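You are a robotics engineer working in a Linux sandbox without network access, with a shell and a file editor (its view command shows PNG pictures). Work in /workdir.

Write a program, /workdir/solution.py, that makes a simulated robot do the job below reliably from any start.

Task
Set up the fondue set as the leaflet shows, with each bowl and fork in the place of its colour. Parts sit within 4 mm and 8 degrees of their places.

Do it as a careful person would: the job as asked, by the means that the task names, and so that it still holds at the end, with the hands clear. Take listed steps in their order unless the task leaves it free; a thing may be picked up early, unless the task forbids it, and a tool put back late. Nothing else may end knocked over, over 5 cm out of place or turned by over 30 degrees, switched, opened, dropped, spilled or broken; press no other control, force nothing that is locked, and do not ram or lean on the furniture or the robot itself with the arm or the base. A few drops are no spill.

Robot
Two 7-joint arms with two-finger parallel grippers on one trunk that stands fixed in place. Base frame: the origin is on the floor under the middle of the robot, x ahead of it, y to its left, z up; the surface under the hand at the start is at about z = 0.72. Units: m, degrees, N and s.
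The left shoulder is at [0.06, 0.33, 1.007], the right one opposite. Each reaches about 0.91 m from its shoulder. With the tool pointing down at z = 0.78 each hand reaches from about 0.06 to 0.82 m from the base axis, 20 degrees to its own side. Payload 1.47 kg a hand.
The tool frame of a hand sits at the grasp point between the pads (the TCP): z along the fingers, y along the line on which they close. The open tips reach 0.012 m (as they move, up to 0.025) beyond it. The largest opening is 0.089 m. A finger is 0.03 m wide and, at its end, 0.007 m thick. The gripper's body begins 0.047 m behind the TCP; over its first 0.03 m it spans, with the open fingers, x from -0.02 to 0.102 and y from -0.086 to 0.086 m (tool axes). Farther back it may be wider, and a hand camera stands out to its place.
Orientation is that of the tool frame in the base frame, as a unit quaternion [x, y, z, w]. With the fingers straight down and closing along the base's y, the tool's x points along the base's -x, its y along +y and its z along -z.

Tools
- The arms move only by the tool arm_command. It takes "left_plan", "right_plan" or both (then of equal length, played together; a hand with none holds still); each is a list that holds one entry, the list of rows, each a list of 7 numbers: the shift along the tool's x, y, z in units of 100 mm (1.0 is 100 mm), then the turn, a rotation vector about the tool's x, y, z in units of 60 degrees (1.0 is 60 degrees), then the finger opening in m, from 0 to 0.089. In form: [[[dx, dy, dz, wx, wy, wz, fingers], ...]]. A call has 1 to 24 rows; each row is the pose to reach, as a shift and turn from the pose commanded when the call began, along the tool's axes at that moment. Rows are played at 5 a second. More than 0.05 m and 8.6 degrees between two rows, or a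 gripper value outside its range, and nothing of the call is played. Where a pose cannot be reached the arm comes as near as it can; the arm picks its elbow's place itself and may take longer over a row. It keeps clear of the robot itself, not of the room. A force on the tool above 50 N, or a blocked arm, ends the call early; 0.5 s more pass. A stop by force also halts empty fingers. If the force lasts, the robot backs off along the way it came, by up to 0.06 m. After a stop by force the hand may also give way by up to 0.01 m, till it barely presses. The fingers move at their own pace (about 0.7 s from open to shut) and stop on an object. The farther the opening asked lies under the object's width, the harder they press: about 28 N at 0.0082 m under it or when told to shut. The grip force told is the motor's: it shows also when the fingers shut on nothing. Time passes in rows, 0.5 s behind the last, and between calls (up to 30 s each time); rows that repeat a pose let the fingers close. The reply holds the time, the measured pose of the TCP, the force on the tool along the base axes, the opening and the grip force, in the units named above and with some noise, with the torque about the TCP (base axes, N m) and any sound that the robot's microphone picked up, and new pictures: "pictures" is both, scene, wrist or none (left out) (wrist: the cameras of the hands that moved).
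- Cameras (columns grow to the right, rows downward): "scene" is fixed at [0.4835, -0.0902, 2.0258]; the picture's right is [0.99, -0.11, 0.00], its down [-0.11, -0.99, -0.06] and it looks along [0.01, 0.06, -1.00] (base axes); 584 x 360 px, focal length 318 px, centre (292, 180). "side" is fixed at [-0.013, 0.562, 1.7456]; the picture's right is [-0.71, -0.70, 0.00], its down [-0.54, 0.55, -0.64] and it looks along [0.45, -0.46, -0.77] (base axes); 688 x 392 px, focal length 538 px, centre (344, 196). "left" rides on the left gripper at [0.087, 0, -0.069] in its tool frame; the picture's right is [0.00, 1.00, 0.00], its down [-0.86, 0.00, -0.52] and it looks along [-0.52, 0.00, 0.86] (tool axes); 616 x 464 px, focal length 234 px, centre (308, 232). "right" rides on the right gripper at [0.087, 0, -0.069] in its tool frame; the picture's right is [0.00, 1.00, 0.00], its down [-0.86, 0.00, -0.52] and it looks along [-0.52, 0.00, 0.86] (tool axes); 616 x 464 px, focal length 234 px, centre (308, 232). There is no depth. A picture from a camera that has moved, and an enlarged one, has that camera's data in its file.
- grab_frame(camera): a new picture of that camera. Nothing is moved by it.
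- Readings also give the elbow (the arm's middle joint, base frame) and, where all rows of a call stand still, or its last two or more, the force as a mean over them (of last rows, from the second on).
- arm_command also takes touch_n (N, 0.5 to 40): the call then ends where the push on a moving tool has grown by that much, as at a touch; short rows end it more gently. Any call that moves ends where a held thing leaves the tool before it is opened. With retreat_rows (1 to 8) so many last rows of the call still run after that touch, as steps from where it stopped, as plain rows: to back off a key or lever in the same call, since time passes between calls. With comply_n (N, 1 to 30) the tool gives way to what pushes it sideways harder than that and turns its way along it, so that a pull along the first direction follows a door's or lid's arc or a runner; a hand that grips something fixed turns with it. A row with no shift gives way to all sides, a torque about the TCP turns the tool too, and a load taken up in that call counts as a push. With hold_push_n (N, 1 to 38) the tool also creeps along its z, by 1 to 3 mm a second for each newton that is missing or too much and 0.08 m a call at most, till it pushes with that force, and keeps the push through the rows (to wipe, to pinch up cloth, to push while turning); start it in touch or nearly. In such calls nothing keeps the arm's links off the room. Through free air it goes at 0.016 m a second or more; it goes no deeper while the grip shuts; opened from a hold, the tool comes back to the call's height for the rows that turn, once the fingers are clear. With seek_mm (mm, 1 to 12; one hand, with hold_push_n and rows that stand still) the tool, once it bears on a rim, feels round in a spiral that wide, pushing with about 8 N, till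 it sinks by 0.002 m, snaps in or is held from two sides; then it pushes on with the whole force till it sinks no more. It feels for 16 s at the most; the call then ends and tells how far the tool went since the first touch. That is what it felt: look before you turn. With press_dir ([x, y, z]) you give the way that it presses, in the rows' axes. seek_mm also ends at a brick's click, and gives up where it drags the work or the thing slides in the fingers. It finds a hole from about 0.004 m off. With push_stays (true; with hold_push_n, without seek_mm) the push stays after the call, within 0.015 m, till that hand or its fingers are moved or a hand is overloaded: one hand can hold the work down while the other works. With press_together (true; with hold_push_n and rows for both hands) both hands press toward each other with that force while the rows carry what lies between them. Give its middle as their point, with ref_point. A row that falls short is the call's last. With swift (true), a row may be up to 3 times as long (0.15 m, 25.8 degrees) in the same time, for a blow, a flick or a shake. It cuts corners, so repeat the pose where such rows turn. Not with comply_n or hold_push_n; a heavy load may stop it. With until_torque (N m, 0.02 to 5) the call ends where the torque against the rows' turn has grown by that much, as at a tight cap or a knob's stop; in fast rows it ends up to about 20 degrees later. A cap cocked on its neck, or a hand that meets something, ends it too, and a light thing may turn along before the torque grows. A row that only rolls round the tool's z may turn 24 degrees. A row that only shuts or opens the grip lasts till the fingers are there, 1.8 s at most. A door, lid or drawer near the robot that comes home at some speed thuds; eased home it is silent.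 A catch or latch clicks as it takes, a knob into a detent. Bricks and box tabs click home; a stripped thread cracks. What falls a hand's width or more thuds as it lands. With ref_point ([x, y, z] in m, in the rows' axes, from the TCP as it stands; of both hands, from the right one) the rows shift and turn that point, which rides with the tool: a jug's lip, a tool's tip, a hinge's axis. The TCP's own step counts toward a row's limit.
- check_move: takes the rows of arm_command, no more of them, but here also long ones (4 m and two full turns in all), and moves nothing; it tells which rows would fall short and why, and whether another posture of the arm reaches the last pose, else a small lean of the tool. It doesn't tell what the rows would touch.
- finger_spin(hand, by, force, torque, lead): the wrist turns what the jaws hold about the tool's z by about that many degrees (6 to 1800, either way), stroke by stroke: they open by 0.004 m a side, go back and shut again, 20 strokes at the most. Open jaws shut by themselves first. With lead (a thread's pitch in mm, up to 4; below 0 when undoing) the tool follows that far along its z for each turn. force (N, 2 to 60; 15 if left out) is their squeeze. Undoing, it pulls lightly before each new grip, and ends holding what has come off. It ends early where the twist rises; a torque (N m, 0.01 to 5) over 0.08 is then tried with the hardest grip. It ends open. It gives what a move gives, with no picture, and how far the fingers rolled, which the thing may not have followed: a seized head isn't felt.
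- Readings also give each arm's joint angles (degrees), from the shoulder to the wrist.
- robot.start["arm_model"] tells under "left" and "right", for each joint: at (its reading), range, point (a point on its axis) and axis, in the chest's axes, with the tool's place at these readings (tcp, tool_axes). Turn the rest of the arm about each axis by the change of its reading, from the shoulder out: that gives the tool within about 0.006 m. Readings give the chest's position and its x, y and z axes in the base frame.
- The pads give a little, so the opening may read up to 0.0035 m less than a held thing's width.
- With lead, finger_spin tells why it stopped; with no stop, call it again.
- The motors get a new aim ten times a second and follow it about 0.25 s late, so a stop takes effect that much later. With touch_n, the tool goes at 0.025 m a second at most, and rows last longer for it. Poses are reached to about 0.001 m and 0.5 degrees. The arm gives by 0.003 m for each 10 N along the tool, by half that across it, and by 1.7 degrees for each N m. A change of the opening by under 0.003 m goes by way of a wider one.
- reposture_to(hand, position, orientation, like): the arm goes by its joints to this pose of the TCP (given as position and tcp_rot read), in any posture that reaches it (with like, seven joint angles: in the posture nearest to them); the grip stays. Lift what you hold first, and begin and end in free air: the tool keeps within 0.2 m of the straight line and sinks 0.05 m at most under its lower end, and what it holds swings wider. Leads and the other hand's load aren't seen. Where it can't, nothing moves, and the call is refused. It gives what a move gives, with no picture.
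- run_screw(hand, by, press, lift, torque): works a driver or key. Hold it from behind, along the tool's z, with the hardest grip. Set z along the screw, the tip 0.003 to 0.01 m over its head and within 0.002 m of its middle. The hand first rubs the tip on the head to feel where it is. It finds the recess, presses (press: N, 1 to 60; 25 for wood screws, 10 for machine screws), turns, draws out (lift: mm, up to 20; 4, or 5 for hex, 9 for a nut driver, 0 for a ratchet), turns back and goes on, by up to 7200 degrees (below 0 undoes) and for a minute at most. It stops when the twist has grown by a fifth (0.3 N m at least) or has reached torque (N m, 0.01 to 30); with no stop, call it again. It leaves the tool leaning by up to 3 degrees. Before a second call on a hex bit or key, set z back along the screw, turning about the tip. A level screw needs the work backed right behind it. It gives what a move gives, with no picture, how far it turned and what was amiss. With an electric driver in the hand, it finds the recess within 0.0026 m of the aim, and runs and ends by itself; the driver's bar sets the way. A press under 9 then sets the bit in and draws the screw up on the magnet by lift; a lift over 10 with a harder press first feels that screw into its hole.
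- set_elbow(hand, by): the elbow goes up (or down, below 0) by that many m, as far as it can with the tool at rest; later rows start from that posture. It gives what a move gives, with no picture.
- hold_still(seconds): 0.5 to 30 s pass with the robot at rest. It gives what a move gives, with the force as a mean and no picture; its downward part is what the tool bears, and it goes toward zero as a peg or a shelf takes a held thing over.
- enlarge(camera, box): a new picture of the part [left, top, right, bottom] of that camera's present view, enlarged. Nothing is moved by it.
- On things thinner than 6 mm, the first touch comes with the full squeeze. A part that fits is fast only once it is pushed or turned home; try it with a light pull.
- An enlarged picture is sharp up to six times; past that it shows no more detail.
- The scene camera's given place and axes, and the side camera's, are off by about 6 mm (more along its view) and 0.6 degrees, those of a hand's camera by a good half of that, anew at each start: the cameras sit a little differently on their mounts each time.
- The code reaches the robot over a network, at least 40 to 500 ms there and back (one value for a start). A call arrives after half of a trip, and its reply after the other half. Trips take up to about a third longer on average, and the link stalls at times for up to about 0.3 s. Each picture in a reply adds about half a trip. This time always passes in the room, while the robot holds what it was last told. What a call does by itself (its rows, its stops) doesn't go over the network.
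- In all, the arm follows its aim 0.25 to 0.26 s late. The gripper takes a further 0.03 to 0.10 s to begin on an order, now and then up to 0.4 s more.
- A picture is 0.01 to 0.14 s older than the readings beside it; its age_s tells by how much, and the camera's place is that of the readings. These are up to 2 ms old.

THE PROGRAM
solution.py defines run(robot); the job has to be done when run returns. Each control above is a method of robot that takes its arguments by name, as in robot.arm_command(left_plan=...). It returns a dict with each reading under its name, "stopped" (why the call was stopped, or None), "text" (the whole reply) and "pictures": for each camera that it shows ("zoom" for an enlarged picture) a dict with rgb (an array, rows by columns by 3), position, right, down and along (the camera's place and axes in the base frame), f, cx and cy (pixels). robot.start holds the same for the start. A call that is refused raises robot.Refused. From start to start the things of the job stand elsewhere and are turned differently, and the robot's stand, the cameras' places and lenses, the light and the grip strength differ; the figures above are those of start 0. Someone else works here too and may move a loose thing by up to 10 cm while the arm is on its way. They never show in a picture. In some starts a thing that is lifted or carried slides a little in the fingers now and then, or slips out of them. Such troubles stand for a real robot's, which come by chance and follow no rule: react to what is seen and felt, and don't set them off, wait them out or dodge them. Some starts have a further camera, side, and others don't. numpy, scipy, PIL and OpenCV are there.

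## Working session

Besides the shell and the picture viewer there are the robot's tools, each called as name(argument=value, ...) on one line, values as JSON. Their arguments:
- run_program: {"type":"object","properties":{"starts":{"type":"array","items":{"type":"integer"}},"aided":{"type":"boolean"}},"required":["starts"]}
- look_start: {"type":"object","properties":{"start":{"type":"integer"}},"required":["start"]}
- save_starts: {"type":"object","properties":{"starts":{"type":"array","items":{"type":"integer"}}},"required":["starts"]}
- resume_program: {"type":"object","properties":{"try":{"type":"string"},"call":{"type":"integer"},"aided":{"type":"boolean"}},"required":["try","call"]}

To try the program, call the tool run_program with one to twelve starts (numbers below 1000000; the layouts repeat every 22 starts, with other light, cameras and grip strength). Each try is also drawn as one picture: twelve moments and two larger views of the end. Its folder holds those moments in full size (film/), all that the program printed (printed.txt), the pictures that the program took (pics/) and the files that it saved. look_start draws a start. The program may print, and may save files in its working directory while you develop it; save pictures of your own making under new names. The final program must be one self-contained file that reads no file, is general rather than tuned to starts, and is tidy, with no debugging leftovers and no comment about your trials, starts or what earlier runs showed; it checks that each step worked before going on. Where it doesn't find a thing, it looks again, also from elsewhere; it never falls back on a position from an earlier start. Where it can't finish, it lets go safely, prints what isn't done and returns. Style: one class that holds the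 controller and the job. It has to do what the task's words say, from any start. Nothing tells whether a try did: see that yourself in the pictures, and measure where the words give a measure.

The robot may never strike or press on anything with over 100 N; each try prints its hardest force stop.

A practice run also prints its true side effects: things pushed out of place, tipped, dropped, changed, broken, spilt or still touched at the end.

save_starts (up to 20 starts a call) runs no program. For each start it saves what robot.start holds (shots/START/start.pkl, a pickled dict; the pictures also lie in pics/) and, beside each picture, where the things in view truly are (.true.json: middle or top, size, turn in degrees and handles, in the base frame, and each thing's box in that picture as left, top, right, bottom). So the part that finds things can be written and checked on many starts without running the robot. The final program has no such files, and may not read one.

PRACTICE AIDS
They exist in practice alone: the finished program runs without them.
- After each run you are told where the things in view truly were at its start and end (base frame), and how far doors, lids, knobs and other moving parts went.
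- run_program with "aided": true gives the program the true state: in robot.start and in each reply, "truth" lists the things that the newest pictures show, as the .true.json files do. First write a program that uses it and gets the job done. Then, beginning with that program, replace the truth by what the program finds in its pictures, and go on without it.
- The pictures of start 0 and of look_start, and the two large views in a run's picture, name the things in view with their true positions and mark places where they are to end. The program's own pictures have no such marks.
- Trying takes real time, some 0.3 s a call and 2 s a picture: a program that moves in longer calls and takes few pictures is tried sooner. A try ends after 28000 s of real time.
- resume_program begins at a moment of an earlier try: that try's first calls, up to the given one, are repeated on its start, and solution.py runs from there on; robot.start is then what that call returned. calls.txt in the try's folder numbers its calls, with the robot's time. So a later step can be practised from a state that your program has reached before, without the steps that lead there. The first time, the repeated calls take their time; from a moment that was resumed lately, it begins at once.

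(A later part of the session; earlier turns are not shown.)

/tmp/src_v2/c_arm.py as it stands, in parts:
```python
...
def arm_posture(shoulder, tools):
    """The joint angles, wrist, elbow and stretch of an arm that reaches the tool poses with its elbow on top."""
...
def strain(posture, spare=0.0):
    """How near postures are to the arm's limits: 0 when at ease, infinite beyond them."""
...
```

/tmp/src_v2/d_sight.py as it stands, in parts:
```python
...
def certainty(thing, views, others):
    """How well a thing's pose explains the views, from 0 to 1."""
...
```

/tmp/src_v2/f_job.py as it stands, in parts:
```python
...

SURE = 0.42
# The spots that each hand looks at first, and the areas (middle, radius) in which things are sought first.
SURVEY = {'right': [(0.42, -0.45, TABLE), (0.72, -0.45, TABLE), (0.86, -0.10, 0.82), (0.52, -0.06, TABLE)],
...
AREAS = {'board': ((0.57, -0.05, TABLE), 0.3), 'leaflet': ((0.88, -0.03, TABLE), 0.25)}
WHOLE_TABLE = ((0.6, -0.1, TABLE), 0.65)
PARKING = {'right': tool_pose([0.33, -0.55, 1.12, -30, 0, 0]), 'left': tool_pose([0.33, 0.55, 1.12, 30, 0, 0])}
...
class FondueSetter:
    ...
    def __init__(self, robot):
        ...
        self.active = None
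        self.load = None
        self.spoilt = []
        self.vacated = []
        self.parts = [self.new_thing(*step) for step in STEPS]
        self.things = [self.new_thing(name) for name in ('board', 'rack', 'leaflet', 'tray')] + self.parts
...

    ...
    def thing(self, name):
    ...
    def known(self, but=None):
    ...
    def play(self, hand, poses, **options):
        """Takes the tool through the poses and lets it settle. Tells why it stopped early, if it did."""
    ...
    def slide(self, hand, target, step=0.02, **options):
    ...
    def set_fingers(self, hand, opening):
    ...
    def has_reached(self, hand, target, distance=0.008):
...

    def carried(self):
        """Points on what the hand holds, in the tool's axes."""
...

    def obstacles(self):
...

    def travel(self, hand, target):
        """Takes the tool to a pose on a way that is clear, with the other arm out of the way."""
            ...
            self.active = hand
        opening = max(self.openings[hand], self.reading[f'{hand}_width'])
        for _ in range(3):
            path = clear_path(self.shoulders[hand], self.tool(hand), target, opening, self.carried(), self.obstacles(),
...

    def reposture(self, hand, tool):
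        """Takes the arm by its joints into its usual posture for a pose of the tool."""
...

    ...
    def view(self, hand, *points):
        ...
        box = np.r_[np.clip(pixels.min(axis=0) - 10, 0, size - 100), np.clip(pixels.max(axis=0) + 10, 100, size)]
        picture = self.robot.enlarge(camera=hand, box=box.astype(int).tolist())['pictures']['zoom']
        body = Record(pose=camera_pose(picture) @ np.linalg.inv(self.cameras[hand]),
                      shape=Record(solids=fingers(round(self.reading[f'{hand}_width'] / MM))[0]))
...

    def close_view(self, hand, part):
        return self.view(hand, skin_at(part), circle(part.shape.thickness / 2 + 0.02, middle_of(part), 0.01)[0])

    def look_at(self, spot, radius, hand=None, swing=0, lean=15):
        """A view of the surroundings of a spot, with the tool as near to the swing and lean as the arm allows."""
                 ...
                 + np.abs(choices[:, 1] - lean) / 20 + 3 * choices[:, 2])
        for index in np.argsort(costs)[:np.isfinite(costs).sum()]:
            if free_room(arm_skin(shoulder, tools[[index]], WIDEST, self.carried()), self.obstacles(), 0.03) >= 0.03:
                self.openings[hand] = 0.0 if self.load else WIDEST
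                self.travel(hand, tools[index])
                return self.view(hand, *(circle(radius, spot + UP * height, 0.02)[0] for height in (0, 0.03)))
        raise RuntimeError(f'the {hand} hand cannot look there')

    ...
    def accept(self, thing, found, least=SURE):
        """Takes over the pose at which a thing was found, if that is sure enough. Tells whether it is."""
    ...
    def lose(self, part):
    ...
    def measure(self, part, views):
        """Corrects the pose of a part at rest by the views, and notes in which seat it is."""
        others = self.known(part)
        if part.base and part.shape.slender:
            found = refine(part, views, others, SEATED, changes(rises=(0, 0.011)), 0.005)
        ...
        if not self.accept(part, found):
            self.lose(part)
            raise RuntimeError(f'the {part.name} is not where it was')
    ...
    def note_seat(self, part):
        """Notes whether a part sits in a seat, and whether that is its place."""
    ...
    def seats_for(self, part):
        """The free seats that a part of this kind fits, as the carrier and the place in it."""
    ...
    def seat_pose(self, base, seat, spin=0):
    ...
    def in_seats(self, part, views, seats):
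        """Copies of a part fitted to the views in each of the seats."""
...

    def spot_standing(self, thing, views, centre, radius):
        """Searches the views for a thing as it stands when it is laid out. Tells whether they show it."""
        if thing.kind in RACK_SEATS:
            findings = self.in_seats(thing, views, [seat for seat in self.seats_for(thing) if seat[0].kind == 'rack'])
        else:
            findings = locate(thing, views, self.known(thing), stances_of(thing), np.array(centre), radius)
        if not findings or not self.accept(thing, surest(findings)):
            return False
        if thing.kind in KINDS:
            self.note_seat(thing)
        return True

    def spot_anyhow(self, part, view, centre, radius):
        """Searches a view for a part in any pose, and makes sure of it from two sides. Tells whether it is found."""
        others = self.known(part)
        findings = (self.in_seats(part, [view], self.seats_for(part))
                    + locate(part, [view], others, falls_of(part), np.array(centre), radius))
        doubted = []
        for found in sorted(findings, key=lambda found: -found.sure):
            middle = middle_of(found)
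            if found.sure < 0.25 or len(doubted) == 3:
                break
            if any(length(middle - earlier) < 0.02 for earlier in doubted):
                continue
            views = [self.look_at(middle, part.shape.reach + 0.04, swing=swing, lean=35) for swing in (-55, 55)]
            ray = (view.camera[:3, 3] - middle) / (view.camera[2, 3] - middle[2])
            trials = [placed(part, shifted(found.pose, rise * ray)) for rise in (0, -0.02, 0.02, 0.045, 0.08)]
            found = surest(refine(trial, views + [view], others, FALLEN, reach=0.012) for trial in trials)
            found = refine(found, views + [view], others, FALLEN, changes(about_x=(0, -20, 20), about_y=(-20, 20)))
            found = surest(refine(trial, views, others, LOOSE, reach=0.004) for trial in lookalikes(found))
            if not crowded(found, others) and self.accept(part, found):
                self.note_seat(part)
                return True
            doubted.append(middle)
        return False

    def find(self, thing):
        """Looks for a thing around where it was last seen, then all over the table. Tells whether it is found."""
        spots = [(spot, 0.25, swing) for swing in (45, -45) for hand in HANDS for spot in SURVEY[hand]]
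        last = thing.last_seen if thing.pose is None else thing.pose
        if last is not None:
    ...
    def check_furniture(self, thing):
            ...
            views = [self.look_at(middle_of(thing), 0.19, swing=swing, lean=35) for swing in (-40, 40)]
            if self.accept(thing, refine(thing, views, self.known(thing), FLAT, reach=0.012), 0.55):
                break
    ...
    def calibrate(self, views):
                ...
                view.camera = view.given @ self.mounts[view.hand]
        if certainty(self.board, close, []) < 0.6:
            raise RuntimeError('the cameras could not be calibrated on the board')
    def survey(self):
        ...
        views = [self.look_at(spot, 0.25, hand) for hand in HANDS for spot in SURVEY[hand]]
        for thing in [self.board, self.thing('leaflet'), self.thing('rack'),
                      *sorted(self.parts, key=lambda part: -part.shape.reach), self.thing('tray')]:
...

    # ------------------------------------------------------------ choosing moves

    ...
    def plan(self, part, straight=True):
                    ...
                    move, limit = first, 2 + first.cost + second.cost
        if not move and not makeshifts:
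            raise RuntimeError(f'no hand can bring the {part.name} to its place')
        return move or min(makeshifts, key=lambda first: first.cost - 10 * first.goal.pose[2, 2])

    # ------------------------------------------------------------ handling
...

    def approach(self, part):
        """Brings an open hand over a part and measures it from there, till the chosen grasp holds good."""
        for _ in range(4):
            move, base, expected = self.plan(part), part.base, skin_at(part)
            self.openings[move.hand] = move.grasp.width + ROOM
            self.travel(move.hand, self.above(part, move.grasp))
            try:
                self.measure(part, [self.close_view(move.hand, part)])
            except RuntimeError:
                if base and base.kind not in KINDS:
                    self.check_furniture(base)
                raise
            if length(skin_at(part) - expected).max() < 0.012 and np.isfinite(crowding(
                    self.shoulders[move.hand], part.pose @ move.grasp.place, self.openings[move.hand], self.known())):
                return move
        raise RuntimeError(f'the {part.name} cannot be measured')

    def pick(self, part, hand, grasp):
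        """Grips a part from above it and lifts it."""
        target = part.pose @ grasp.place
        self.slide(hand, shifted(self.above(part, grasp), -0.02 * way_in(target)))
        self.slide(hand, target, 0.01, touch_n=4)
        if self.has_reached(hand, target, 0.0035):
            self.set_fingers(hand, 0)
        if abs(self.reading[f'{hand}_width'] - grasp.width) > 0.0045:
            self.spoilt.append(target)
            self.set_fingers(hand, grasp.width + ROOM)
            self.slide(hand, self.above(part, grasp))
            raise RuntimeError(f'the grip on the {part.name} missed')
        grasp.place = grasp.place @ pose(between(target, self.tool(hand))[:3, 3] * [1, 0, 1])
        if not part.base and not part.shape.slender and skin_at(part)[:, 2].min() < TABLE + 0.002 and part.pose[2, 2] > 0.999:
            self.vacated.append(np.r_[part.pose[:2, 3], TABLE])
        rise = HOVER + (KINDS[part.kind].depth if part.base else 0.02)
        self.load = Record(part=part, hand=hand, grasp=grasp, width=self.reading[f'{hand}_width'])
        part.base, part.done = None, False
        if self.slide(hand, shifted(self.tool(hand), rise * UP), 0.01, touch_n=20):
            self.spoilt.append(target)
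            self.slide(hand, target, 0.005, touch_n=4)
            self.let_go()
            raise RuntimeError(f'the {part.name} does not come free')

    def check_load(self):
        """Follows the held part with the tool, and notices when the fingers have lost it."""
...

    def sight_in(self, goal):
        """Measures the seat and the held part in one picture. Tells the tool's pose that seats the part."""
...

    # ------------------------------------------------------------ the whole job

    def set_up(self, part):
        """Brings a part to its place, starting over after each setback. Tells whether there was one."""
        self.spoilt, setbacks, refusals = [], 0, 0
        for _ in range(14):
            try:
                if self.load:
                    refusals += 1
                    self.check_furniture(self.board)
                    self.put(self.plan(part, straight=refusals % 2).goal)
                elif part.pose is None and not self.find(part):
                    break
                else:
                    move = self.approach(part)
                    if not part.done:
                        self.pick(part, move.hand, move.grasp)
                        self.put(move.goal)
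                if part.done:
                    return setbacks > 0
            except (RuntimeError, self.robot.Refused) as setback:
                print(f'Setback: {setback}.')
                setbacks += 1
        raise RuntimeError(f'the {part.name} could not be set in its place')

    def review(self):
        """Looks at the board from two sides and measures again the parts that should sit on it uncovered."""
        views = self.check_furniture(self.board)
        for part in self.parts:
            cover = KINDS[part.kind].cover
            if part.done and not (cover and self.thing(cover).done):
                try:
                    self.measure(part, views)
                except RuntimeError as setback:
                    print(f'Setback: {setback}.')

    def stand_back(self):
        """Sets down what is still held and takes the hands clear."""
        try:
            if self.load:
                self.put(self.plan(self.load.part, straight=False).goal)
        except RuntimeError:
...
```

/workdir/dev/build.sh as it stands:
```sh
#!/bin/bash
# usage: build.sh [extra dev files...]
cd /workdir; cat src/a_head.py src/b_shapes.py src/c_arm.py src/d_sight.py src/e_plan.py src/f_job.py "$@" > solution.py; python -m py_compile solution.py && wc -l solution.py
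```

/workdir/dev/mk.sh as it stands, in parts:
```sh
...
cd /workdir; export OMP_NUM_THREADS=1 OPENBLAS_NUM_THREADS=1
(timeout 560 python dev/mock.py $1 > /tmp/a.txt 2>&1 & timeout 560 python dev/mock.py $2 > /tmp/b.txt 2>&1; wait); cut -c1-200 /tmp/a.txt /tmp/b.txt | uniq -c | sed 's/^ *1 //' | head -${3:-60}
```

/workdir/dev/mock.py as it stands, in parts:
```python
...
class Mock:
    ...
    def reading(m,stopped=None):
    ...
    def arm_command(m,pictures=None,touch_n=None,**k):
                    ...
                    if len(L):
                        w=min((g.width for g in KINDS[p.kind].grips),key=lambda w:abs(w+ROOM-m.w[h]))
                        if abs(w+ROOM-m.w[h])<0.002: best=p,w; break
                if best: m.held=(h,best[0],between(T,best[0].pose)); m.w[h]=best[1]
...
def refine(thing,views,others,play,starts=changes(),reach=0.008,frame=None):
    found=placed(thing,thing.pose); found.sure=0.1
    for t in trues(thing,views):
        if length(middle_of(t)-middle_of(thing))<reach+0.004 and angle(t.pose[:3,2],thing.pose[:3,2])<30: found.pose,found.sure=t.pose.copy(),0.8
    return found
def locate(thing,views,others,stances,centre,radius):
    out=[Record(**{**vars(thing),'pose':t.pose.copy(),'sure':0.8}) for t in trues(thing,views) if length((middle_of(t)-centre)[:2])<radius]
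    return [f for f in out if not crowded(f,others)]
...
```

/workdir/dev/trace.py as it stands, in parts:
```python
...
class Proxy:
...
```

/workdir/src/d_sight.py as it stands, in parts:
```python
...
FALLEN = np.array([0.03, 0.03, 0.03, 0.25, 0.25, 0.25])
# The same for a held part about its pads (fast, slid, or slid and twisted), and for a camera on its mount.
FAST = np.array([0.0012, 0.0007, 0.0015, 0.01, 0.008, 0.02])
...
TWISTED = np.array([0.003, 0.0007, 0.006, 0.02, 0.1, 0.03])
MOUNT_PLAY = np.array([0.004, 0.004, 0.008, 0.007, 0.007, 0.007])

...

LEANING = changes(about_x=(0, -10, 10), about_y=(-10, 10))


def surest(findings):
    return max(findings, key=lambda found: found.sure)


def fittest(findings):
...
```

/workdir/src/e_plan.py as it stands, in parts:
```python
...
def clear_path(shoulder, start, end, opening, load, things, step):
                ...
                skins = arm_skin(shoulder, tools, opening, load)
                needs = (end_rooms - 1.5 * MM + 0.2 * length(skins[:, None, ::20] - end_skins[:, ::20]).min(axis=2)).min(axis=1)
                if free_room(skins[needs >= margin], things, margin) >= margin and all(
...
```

```bash
cd /workdir; python - <<'EOF'
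p='src/e_plan.py'; s=open(p).read()
s=s.replace("end_skins[:, ::20]).min(axis=2)).min(axis=1)","end_skins[:, ::20]).mean(axis=2)).min(axis=1)")
open(p,'w').write(s)

p='src/f_job.py'; s=open(p).read()
def between(a,b,new):
    global s
    i=s.index(a); j=s.index(b,i); s=s[:i]+new+s[j:]
s=s.replace("SURE = 0.42\n","SURE = 0.42     # how sure a fit must be for a thing that is where it was expected\nPLAIN = 0.55    # and for one that was searched for\n")
s=s.replace("        self.load = None\n        self.spoilt = []\n","        self.load = None\n        self.bumped = False\n        self.spoilt = []\n")
between("    def travel(","    def reposture(",'''    def has_room(self, hand, tool, room):
        """Whether the arm, open or with its load, can be at a pose with this much room around it."""
        skin = arm_skin(self.shoulders[hand], tool[None], self.openings[hand], self.carried())
        return (np.isfinite(strain(arm_posture(self.shoulders[hand], tool[None]))[0])
                and free_room(skin, self.obstacles(), room) >= room)

    def travel(self, hand, target):
        """Takes the tool to a pose on a way that is clear, with the other arm out of the way."""
        if self.active != hand:
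            if self.active:
                self.travel(self.active, PARKING[self.active])
            self.active = hand
        opening = max(self.openings[hand], self.reading[f'{hand}_width'])
        for _ in range(3):
            start = self.tool(hand)
            path = clear_path(self.shoulders[hand], start, target, opening, self.carried(), self.obstacles(),
                              0.025 if self.load else 0.038)
            if path is None:
                if self.has_room(hand, start, 0.01):
                    break
                self.slide(hand, shifted(start, 0.04 * UP), 0.01, touch_n=8)
            elif self.play(hand, [*path, path[-1]]):
                self.back_off(hand, [start, *path])
                break
            elif self.has_reached(hand, target):
                return
            else:
                with contextlib.suppress(self.robot.Refused):
                    self.reposture(hand, self.tool(hand))
        self.spoilt.append(target)
        raise RuntimeError(f'the {hand} hand ' + ('met something' if self.bumped else 'found no way'))

    def back_off(self, hand, path):
        """Goes a few steps back along a path on which the arm met something."""
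        self.bumped = True
        errors = [between(self.tool(hand), place) for place in path]
        nearest = np.argmin([length(error[:3, 3]) + length(turn_of(error)) / 300 for error in errors])
        for place in path[nearest::-1][1:4]:
            self.slide(hand, place, 0.01, touch_n=15)

''')
s=s.replace('''        picture = self.robot.enlarge(camera=hand, box=box.astype(int).tolist())['pictures']['zoom']
''','''        self.reading = {**self.reading, **self.robot.enlarge(camera=hand, box=box.astype(int).tolist())}
        picture = self.reading['pictures']['zoom']
''')
between("    def close_view(","    def look_at(",'''    def close_views(self, hand, part, tools):
        """Views of a part from each of the tool's poses."""
        views = []
        for tool in tools:
            if not self.has_reached(hand, tool, 0.003):
                self.travel(hand, tool)
            around = circle(part.shape.radius + 0.02, apply(part.pose, part.shape.middle * UP), 0.01)[0]
            views.append(self.view(hand, skin_at(part), around))
        return views

    def beside(self, hand, tool):
        """A free pose near the tool's that gives a second view of what is under it."""
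        sides = sorted((-1, 1), key=lambda side: side * tool[:3, 1] @ (tool[:3, 3] - self.tool(hand)[:3, 3]))
        choices = [shifted(tool, rise * UP + side * 0.05 * tool[:3, 1]) for rise in (0.02, 0.05, 0.09) for side in sides]
        return next((choice for choice in choices if self.has_room(hand, choice, 0.02)), shifted(tool, 0.05 * UP))

''')
s=s.replace('''        for index in np.argsort(costs)[:np.isfinite(costs).sum()]:
            if free_room(arm_skin(shoulder, tools[[index]], WIDEST, self.carried()), self.obstacles(), 0.03) >= 0.03:
                self.openings[hand] = 0.0 if self.load else WIDEST
''','''        self.openings[hand] = 0.0 if self.load else WIDEST
        for index in np.argsort(costs)[:np.isfinite(costs).sum()]:
            if self.has_room(hand, tools[index], 0.03):
''')
s=s.replace('''        skin = arm_skin(self.shoulders[hand], tool[None], self.openings[hand], self.carried())
''','''        skin = arm_skin(self.shoulders[hand], tool[None], self.span(hand), self.carried())
''')
s=s.replace('''        opening = max(self.openings[hand], self.reading[f'{hand}_width'])
        for _ in range(3):''','''        for _ in range(3):''').replace("start, target, opening, self.carried()","start, target, self.span(hand), self.carried()")
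s=s.replace('''    def carried(self):''','''    def span(self, hand):
        """The widest that the fingers stand on their next move."""
        return max(self.openings[hand], self.reading[f'{hand}_width'])

    def carried(self):''')
between('''        others = self.known(part)
        if part.base and part.shape.slender:''','''            self.lose(part)''','''        if not self.accept(part, settle(part, views, self.known(part))):
''')
between("    def spot_standing(","    def find(",'''    def spot_standing(self, thing, views, centre, radius):
        """Searches the views for a thing as it stands when it is laid out. Tells whether they plainly show it."""
        others = self.known(thing)
        if thing.kind in RACK_SEATS:
            findings = self.in_seats(thing, views, [seat for seat in self.seats_for(thing) if seat[0].kind == 'rack'])
        else:
            findings = locate(thing, views, others, stances_of(thing), np.array(centre), radius)
        if not findings:
            return False
        if thing.kind not in KINDS:
            return self.accept(thing, fittest(findings), PLAIN - 0.05)
        found = surest(findings)
        thing.last_seen = found.pose
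        if not thing.shape.slender:
            found = best_turned(found, showing(found, views), others, [0])
        if self.accept(thing, found, SURE if thing.shape.slender else PLAIN):
            self.note_seat(thing)
        return thing.pose is not None

    def spot_anyhow(self, part, view, centre, radius):
        """Searches a view for a part in any pose, and makes sure of it from two sides. Tells whether it is found."""
        others = self.known(part)
        findings = (self.in_seats(part, [view], self.seats_for(part))
                    + locate(part, [view], others, falls_of(part), np.array(centre), radius))
        doubted = []
        for found in sorted(findings, key=lambda found: -found.sure):
            middle = middle_of(found)
            if found.sure < 0.25 or len(doubted) == 3:
                break
            if any(length(middle - earlier) < 0.02 for earlier in doubted):
                continue
            views = [self.look_at(middle, part.shape.reach + 0.04, swing=swing, lean=35) for swing in (-55, 55)]
            ray = (view.camera[:3, 3] - middle) / (view.camera[2, 3] - middle[2])
            trials = [placed(part, shifted(found.pose, rise * ray)) for rise in (0, -0.02, 0.02, 0.045, 0.08)]
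            found = fittest(refine(trial, views + [view], others, FALLEN, reach=0.012) for trial in trials)
            found = refine(found, views + [view], others, FALLEN, changes(about_x=(0, -20, 20), about_y=(-20, 20)))
            found = refine(best_turned(found, views, others, [0, 180]), views, others, LOOSE, reach=0.004)
            if not crowded(found, others) and self.accept(part, found, SURE if part.shape.slender else PLAIN):
                self.note_seat(part)
                return True
            doubted.append(middle)
        return False

''')
s=s.replace("FLAT, reach=0.012), 0.55):","FLAT, reach=0.012), PLAIN):")
s=s.replace("        if certainty(self.board, close, []) < 0.6:","        if refine(self.board, close, [], FLAT, reach=0.003).sure < 0.6:")
between("        for thing in [self.board, self.thing('leaflet'), self.thing('rack'),","    # ------------------------------------------------------------ choosing moves",'''        for thing in map(self.thing, ('board', 'leaflet', 'rack')):
            if not self.spot_standing(thing, views, *AREAS.get(thing.kind, WHOLE_TABLE)) and not self.find(thing):
                raise RuntimeError(f'the {thing.name} is not to be seen')
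            if thing is self.board:
                self.calibrate(views)
        forks = apply(self.thing('rack').pose, np.array([0.05, 0, 0.06]))
        views += [self.look_at(forks, 0.19, swing=swing, lean=45) for swing in (-30, 30)]
        for part in sorted(self.parts, key=lambda part: (part.kind == 'cup', -part.shape.reach)):
            self.spot_standing(part, views, *WHOLE_TABLE)
        for part in self.parts:
            if part.pose is None:
                self.find(part)
        for part in map(self.thing, ('ring', 'pot', 'lid')):
            if part.pose is not None and self.spot_standing(self.thing('tray'), views, middle_of(part) * (1 - UP) + TABLE * UP, 0.2):
                break

''')
between("    def approach(","    def check_load(",'''    def approach(self, part):
        """Brings an open hand over a part and measures it from there, till the chosen grasp holds good."""
        for _ in range(4):
            move, base, expected = self.plan(part), part.base, skin_at(part)
            self.openings[move.hand] = move.grasp.opening
            above = self.above(part, move.grasp)
            views = self.close_views(move.hand, part, [self.beside(move.hand, above), above])
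            try:
                self.measure(part, views)
            except RuntimeError:
                if base and base.kind not in KINDS:
                    self.check_furniture(base)
                raise
            if length(skin_at(part) - expected).max() < 0.012 and np.isfinite(crowding(
                    self.shoulders[move.hand], part.pose @ move.grasp.place, move.grasp.opening, self.known())):
                return move
        raise RuntimeError(f'the {part.name} cannot be measured')

    def pick(self, part, hand, grasp):
        """Grips a part from above it and lifts it."""
        target = part.pose @ grasp.place
        self.slide(hand, shifted(self.above(part, grasp), -0.02 * way_in(target)), 0.01, touch_n=4)
        self.slide(hand, target, 0.01, touch_n=4)
        if self.has_reached(hand, target, 0.0035):
            self.set_fingers(hand, 0)
        if abs(self.reading[f'{hand}_width'] - grasp.width) > min(0.0045, 0.6 * grasp.width):
            self.spoilt.append(target)
            self.set_fingers(hand, grasp.opening)
            self.slide(hand, self.above(part, grasp), 0.01, touch_n=15)
            raise RuntimeError(f'the grip on the {part.name} missed')
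        grasp.place = grasp.place @ pose(between(target, self.tool(hand))[:3, 3] * [1, 0, 1])
        if not part.base and not part.shape.slender and skin_at(part)[:, 2].min() < TABLE + 0.002 and part.pose[2, 2] > 0.999:
            self.vacated.append(np.r_[part.pose[:2, 3], TABLE])
        rise = HOVER + (KINDS[part.kind].depth if part.base else 0.02)
        self.load = Record(part=part, hand=hand, grasp=grasp, width=self.reading[f'{hand}_width'])
        part.base, part.done = None, False
        if self.slide(hand, shifted(self.tool(hand), rise * UP), 0.01, touch_n=20):
            self.spoilt.append(target)
            self.slide(hand, target, 0.005, touch_n=4)
            self.let_go()
            raise RuntimeError(f'the {part.name} does not come free')

''')
between("    def sight_in(","    # ------------------------------------------------------------ the whole job",'''    def sight_in(self, goal, doubtful):
        """Measures the seat and the held part in one picture. Unless it is doubtful, the part is likely to have stayed fast."""
        part, hand, grasp = self.load.part, self.load.hand, self.load.grasp
        view = self.view(hand, skin_at(part), circle(0.07, goal.pose[:3, 3] + goal.depth * UP, 0.01)[0])
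        tool, others = view.body.pose, self.known(part)
        part.pose = tool @ np.linalg.inv(grasp.place)
        pads = pose(apply(tool, grasp.contact), 'z', heading(tool[:3, 1]) - 90)
        findings = [refine(part, [view], others, play, starts, reach, pads) for play, starts, reach in SLIPS]
        self.accept(part, fittest(findings) if doubtful else plainest(*findings), 0.3)
        grasp.place = between(part.pose, tool)
        if goal.base:
            furniture = self.board if goal.base.kind in KINDS else goal.base
            found = refine(furniture, [view], self.known(furniture), SHIFTED, reach=0.004)
            if not self.accept(furniture, found, 0.35) and not self.load.rechecked:
                raise RuntimeError(f'the {furniture.name} is not where it was')
            goal.pose = self.seat_pose(goal.base, goal.seat, goal.spin)

    def hover(self, goal, doubtful):
        """Brings the held part over its goal and corrects its place there. Tells whether it can go down from there."""
        hand, grasp, height = self.load.hand, self.load.grasp, (goal.depth + HOVER) * UP
        for _ in range(3):
            if not self.has_reached(hand, shifted(goal.pose @ grasp.place, height), 0.005):
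                self.travel(hand, shifted(goal.pose @ grasp.place, height))
            self.sight_in(goal, doubtful)
            seated, doubtful = goal.pose @ grasp.place, False
            if np.isinf(crowding(self.shoulders[hand], seated, grasp.width + ROOM / 2, self.obstacles())):
                break
            if self.has_reached(hand, shifted(seated, height), 0.006):
                return True
        return False

    def set_in(self, seated, depth):
        """Lowers the held part till it bears, and feels around if that is on the rim. Tells whether it went in."""
        hand = self.load.hand
        line_down = shifted(seated, (depth + 0.006) * UP)
        self.slide(hand, line_down, 0.01, touch_n=4)
        for spiral in (3, 5, None):
            line_down[2, 3] = seated[2, 3] - (0.007 if depth else 0.02)
            self.slide(hand, line_down, max(0.002, depth / 18), touch_n=4)
            line_down = self.tool(hand)
            if not (spiral and depth and 0.003 < line_down[2, 3] - seated[2, 3] < 0.02):
                break
            self.play(hand, [line_down] * 6, hold_push_n=4, seek_mm=spiral, press_dir=(-line_down[2, :3]).tolist())
            line_down = self.tool(hand)
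        short = line_down[2, 3] - seated[2, 3]
        if (-0.004 < short < np.clip(depth - 0.005, 0.003, 0.02) if depth else short < 0.01) and angle(
                line_down[:3, 2], seated[:3, 2]) < 3:
            return True
        self.slide(hand, shifted(line_down, (depth + HOVER - short) * UP), 0.01, touch_n=20)
        return False

    def put(self, goal):
        """Sets the held part down at its goal, lets go and looks how it rests.

        The camera hardly sees a slender part turn between the pads, so after a miss such turns are tried."""
        part, hand, grasp = self.load.part, self.load.hand, self.load.grasp
        turn = np.degrees(0.006 / length(apply(grasp.place, grasp.contact)))
        for misses, turns in enumerate((0, 0, 1, -1, 2, -2, 3, -3) if part.shape.slender and goal.base else (0, 0)):
            if not self.hover(goal, doubtful=misses == 1):
                break
            place = twisted(grasp, turns * turn)
            if self.set_in(goal.pose @ place, goal.depth):
                grasp.place, part.pose = place, self.tool(hand) @ np.linalg.inv(place)
                self.let_go()
                part.pose, part.base = goal.pose, goal.base
                self.measure(part, self.close_views(hand, part, [self.tool(hand), self.beside(hand, self.tool(hand))]))
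                return
        self.spoilt.append(goal.pose @ grasp.place)
        raise RuntimeError(f'the {part.name} does not go where it should')

    def let_go(self):
        load, self.load = self.load, None
        self.set_fingers(load.hand, load.grasp.opening)
        self.slide(load.hand, self.above(load.part, load.grasp), 0.01, touch_n=15)

''')
s=s.replace("width=self.reading[f'{hand}_width'])\n        part.base","width=self.reading[f'{hand}_width'], rechecked=0)\n        part.base")
between("    def set_up(","    def stand_back(",'''    def set_up(self, part):
        """Brings a part to its place, starting over after each setback. Tells whether there was one."""
        self.spoilt, setbacks = [], []
        for _ in range(25):
            try:
                if self.bumped:
                    self.review()
                if self.load:
                    self.load.rechecked += 1
                    self.check_furniture(self.board)
                    self.put(self.plan(part, straight=self.load.rechecked % 2).goal)
                elif part.pose is None and not self.find(part):
                    break
                else:
                    move = self.approach(part)
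                    if not part.done:
                        self.pick(part, move.hand, move.grasp)
                        self.put(move.goal)
                if part.done:
                    return bool(setbacks)
            except (RuntimeError, self.robot.Refused) as setback:
                print(f'Setback: {setback}.')
                setbacks.append(str(setback))
                if setbacks[-4:].count(str(setback)) == 4:
                    break
        raise RuntimeError(f'the {part.name} could not be set in its place')

    def review(self):
        """Looks at the board from two sides and measures again the parts that should sit on it uncovered."""
        views, self.bumped = self.check_furniture(self.board), False
        for part in self.parts:
            cover = KINDS[part.kind].cover
            if part.done and not (cover and self.thing(cover).done):
                try:
                    self.measure(part, views)
                except RuntimeError as setback:
                    print(f'Setback: {setback}.')

''')
s=s.replace('''        if not move and not makeshifts:
            raise''','''        if not move and not makeshifts:
            if not self.load:
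                self.lose(part)
            raise''')
open(p,'w').write(s)

p='src/d_sight.py'; s=open(p).read()
between("# The same for a held part about its pads","MOUNT_PLAY =","# The same for a camera on its mount.\n")
s=s.replace('''LEANING = changes(about_x=(0, -10, 10), about_y=(-10, 10))
''','''LEANING = changes(about_x=(0, -10, 10), about_y=(-10, 10))
# A held part is fast, has slid, or has also turned between the pads: the play, starts and reach of each fit.
SLIPS = [(np.array([0.0012, 0.0007, 0.0015, 0.01, 0.008, 0.02]), changes(), 0.004),
         (np.array([0.0012, 0.0007, 0.006, 0.01, 0.008, 0.02]), changes((0.005, -0.004, -0.009, -0.016)), 0.006),
         (np.array([0.003, 0.0007, 0.006, 0.02, 0.1, 0.03]),
          changes((0, -0.009), about_y=(0, -10, 10, -22, 22, -38, 38)), 0.008)]
''')
open(p,'w').write(s)

p='dev/mock.py'; s=open(p).read()
s=s.replace("found=placed(thing,thing.pose); found.sure=0.1","found=placed(thing,thing.pose); found.sure=0.1; found.evidence=0")
s=s.replace("found.pose,found.sure=t.pose.copy(),0.8","found.pose,found.sure,found.evidence=t.pose.copy(),0.8,50")
s=s.replace("'pose':t.pose.copy(),'sure':0.8}","'pose':t.pose.copy(),'sure':0.8,'evidence':50}")
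s=s.replace("w=min((g.width for g in KINDS[p.kind].grips),key=lambda w:abs(w+ROOM-m.w[h]))\n                        if abs(w+ROOM-m.w[h])<0.002","w=min([g.width for g in KINDS[p.kind].grips]+[0.0763],key=lambda w:abs(w+ROOM-m.w[h]))\n                        if abs(w+ROOM-m.w[h])<0.002")
open(p,'w').write(s)
EOF
dev/mk.sh "0 1 2" "-d 0.1 3 4 5"
```

```text
start 0
The fondue set is set up.
   249 calls 729s sim 97 pics, cpu 15s, wrong: []
start 1
The fondue set is set up.
   250 calls 741s sim 97 pics, cpu 16s, wrong: []
start 2
The fondue set is set up.
   241 calls 707s sim 97 pics, cpu 10s, wrong: []
start 3
   DROP cup 0 [ 0.564 -0.317  0.74 ]
Setback: the cup slipped out of the fingers.
   DROP green fork 90 [ 0.749 -0.112  0.75 ]
Setback: the green fork slipped out of the fingers.
      4 Setback: no hand can bring the green fork to its place.
Stopped: the green fork could not be set in its place.
Not done: green fork, yellow fork, red fork, pot, lid.
   203 calls 625s sim 91 pics, cpu 50s, wrong: ['green fork', 'yellow fork', 'red fork', 'pot', 'lid']
start 4
   DROP leg 90 [ 0.696 -0.168  0.75 ]
Setback: the leg slipped out of the fingers.
The fondue set is set up.
   286 calls 829s sim 114 pics, cpu 15s, wrong: []
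start 5
   DROP leg 90 [ 0.561 -0.143  0.75 ]
Setback: the leg slipped out of the fingers.
   DROP leg 90 [ 0.646 -0.175  0.75 ]
Setback: the leg slipped out of the fingers.
   DROP yellow bowl 180 [ 0.553 -0.105  0.765]
Setback: the yellow bowl slipped out of the fingers.
      4 Setback: no hand can bring the yellow bowl to its place.
Stopped: the yellow bowl could not be set in its place.
Not done: yellow bowl, red bowl, blue fork, green fork, yellow fork, red fork, pot, lid.
   179 calls 553s sim 81 pics, cpu 267s, wrong: ['yellow bowl', 'red bowl', 'blue fork', 'green fork', 'yellow fork', 'red fork', 'pot', 'lid']
```

```bash
cd /workdir; dev/build.sh dev/trace.py; python -c "import ast;ast.parse(open('solution.py').read())"
```

```text
1600 solution.py
```

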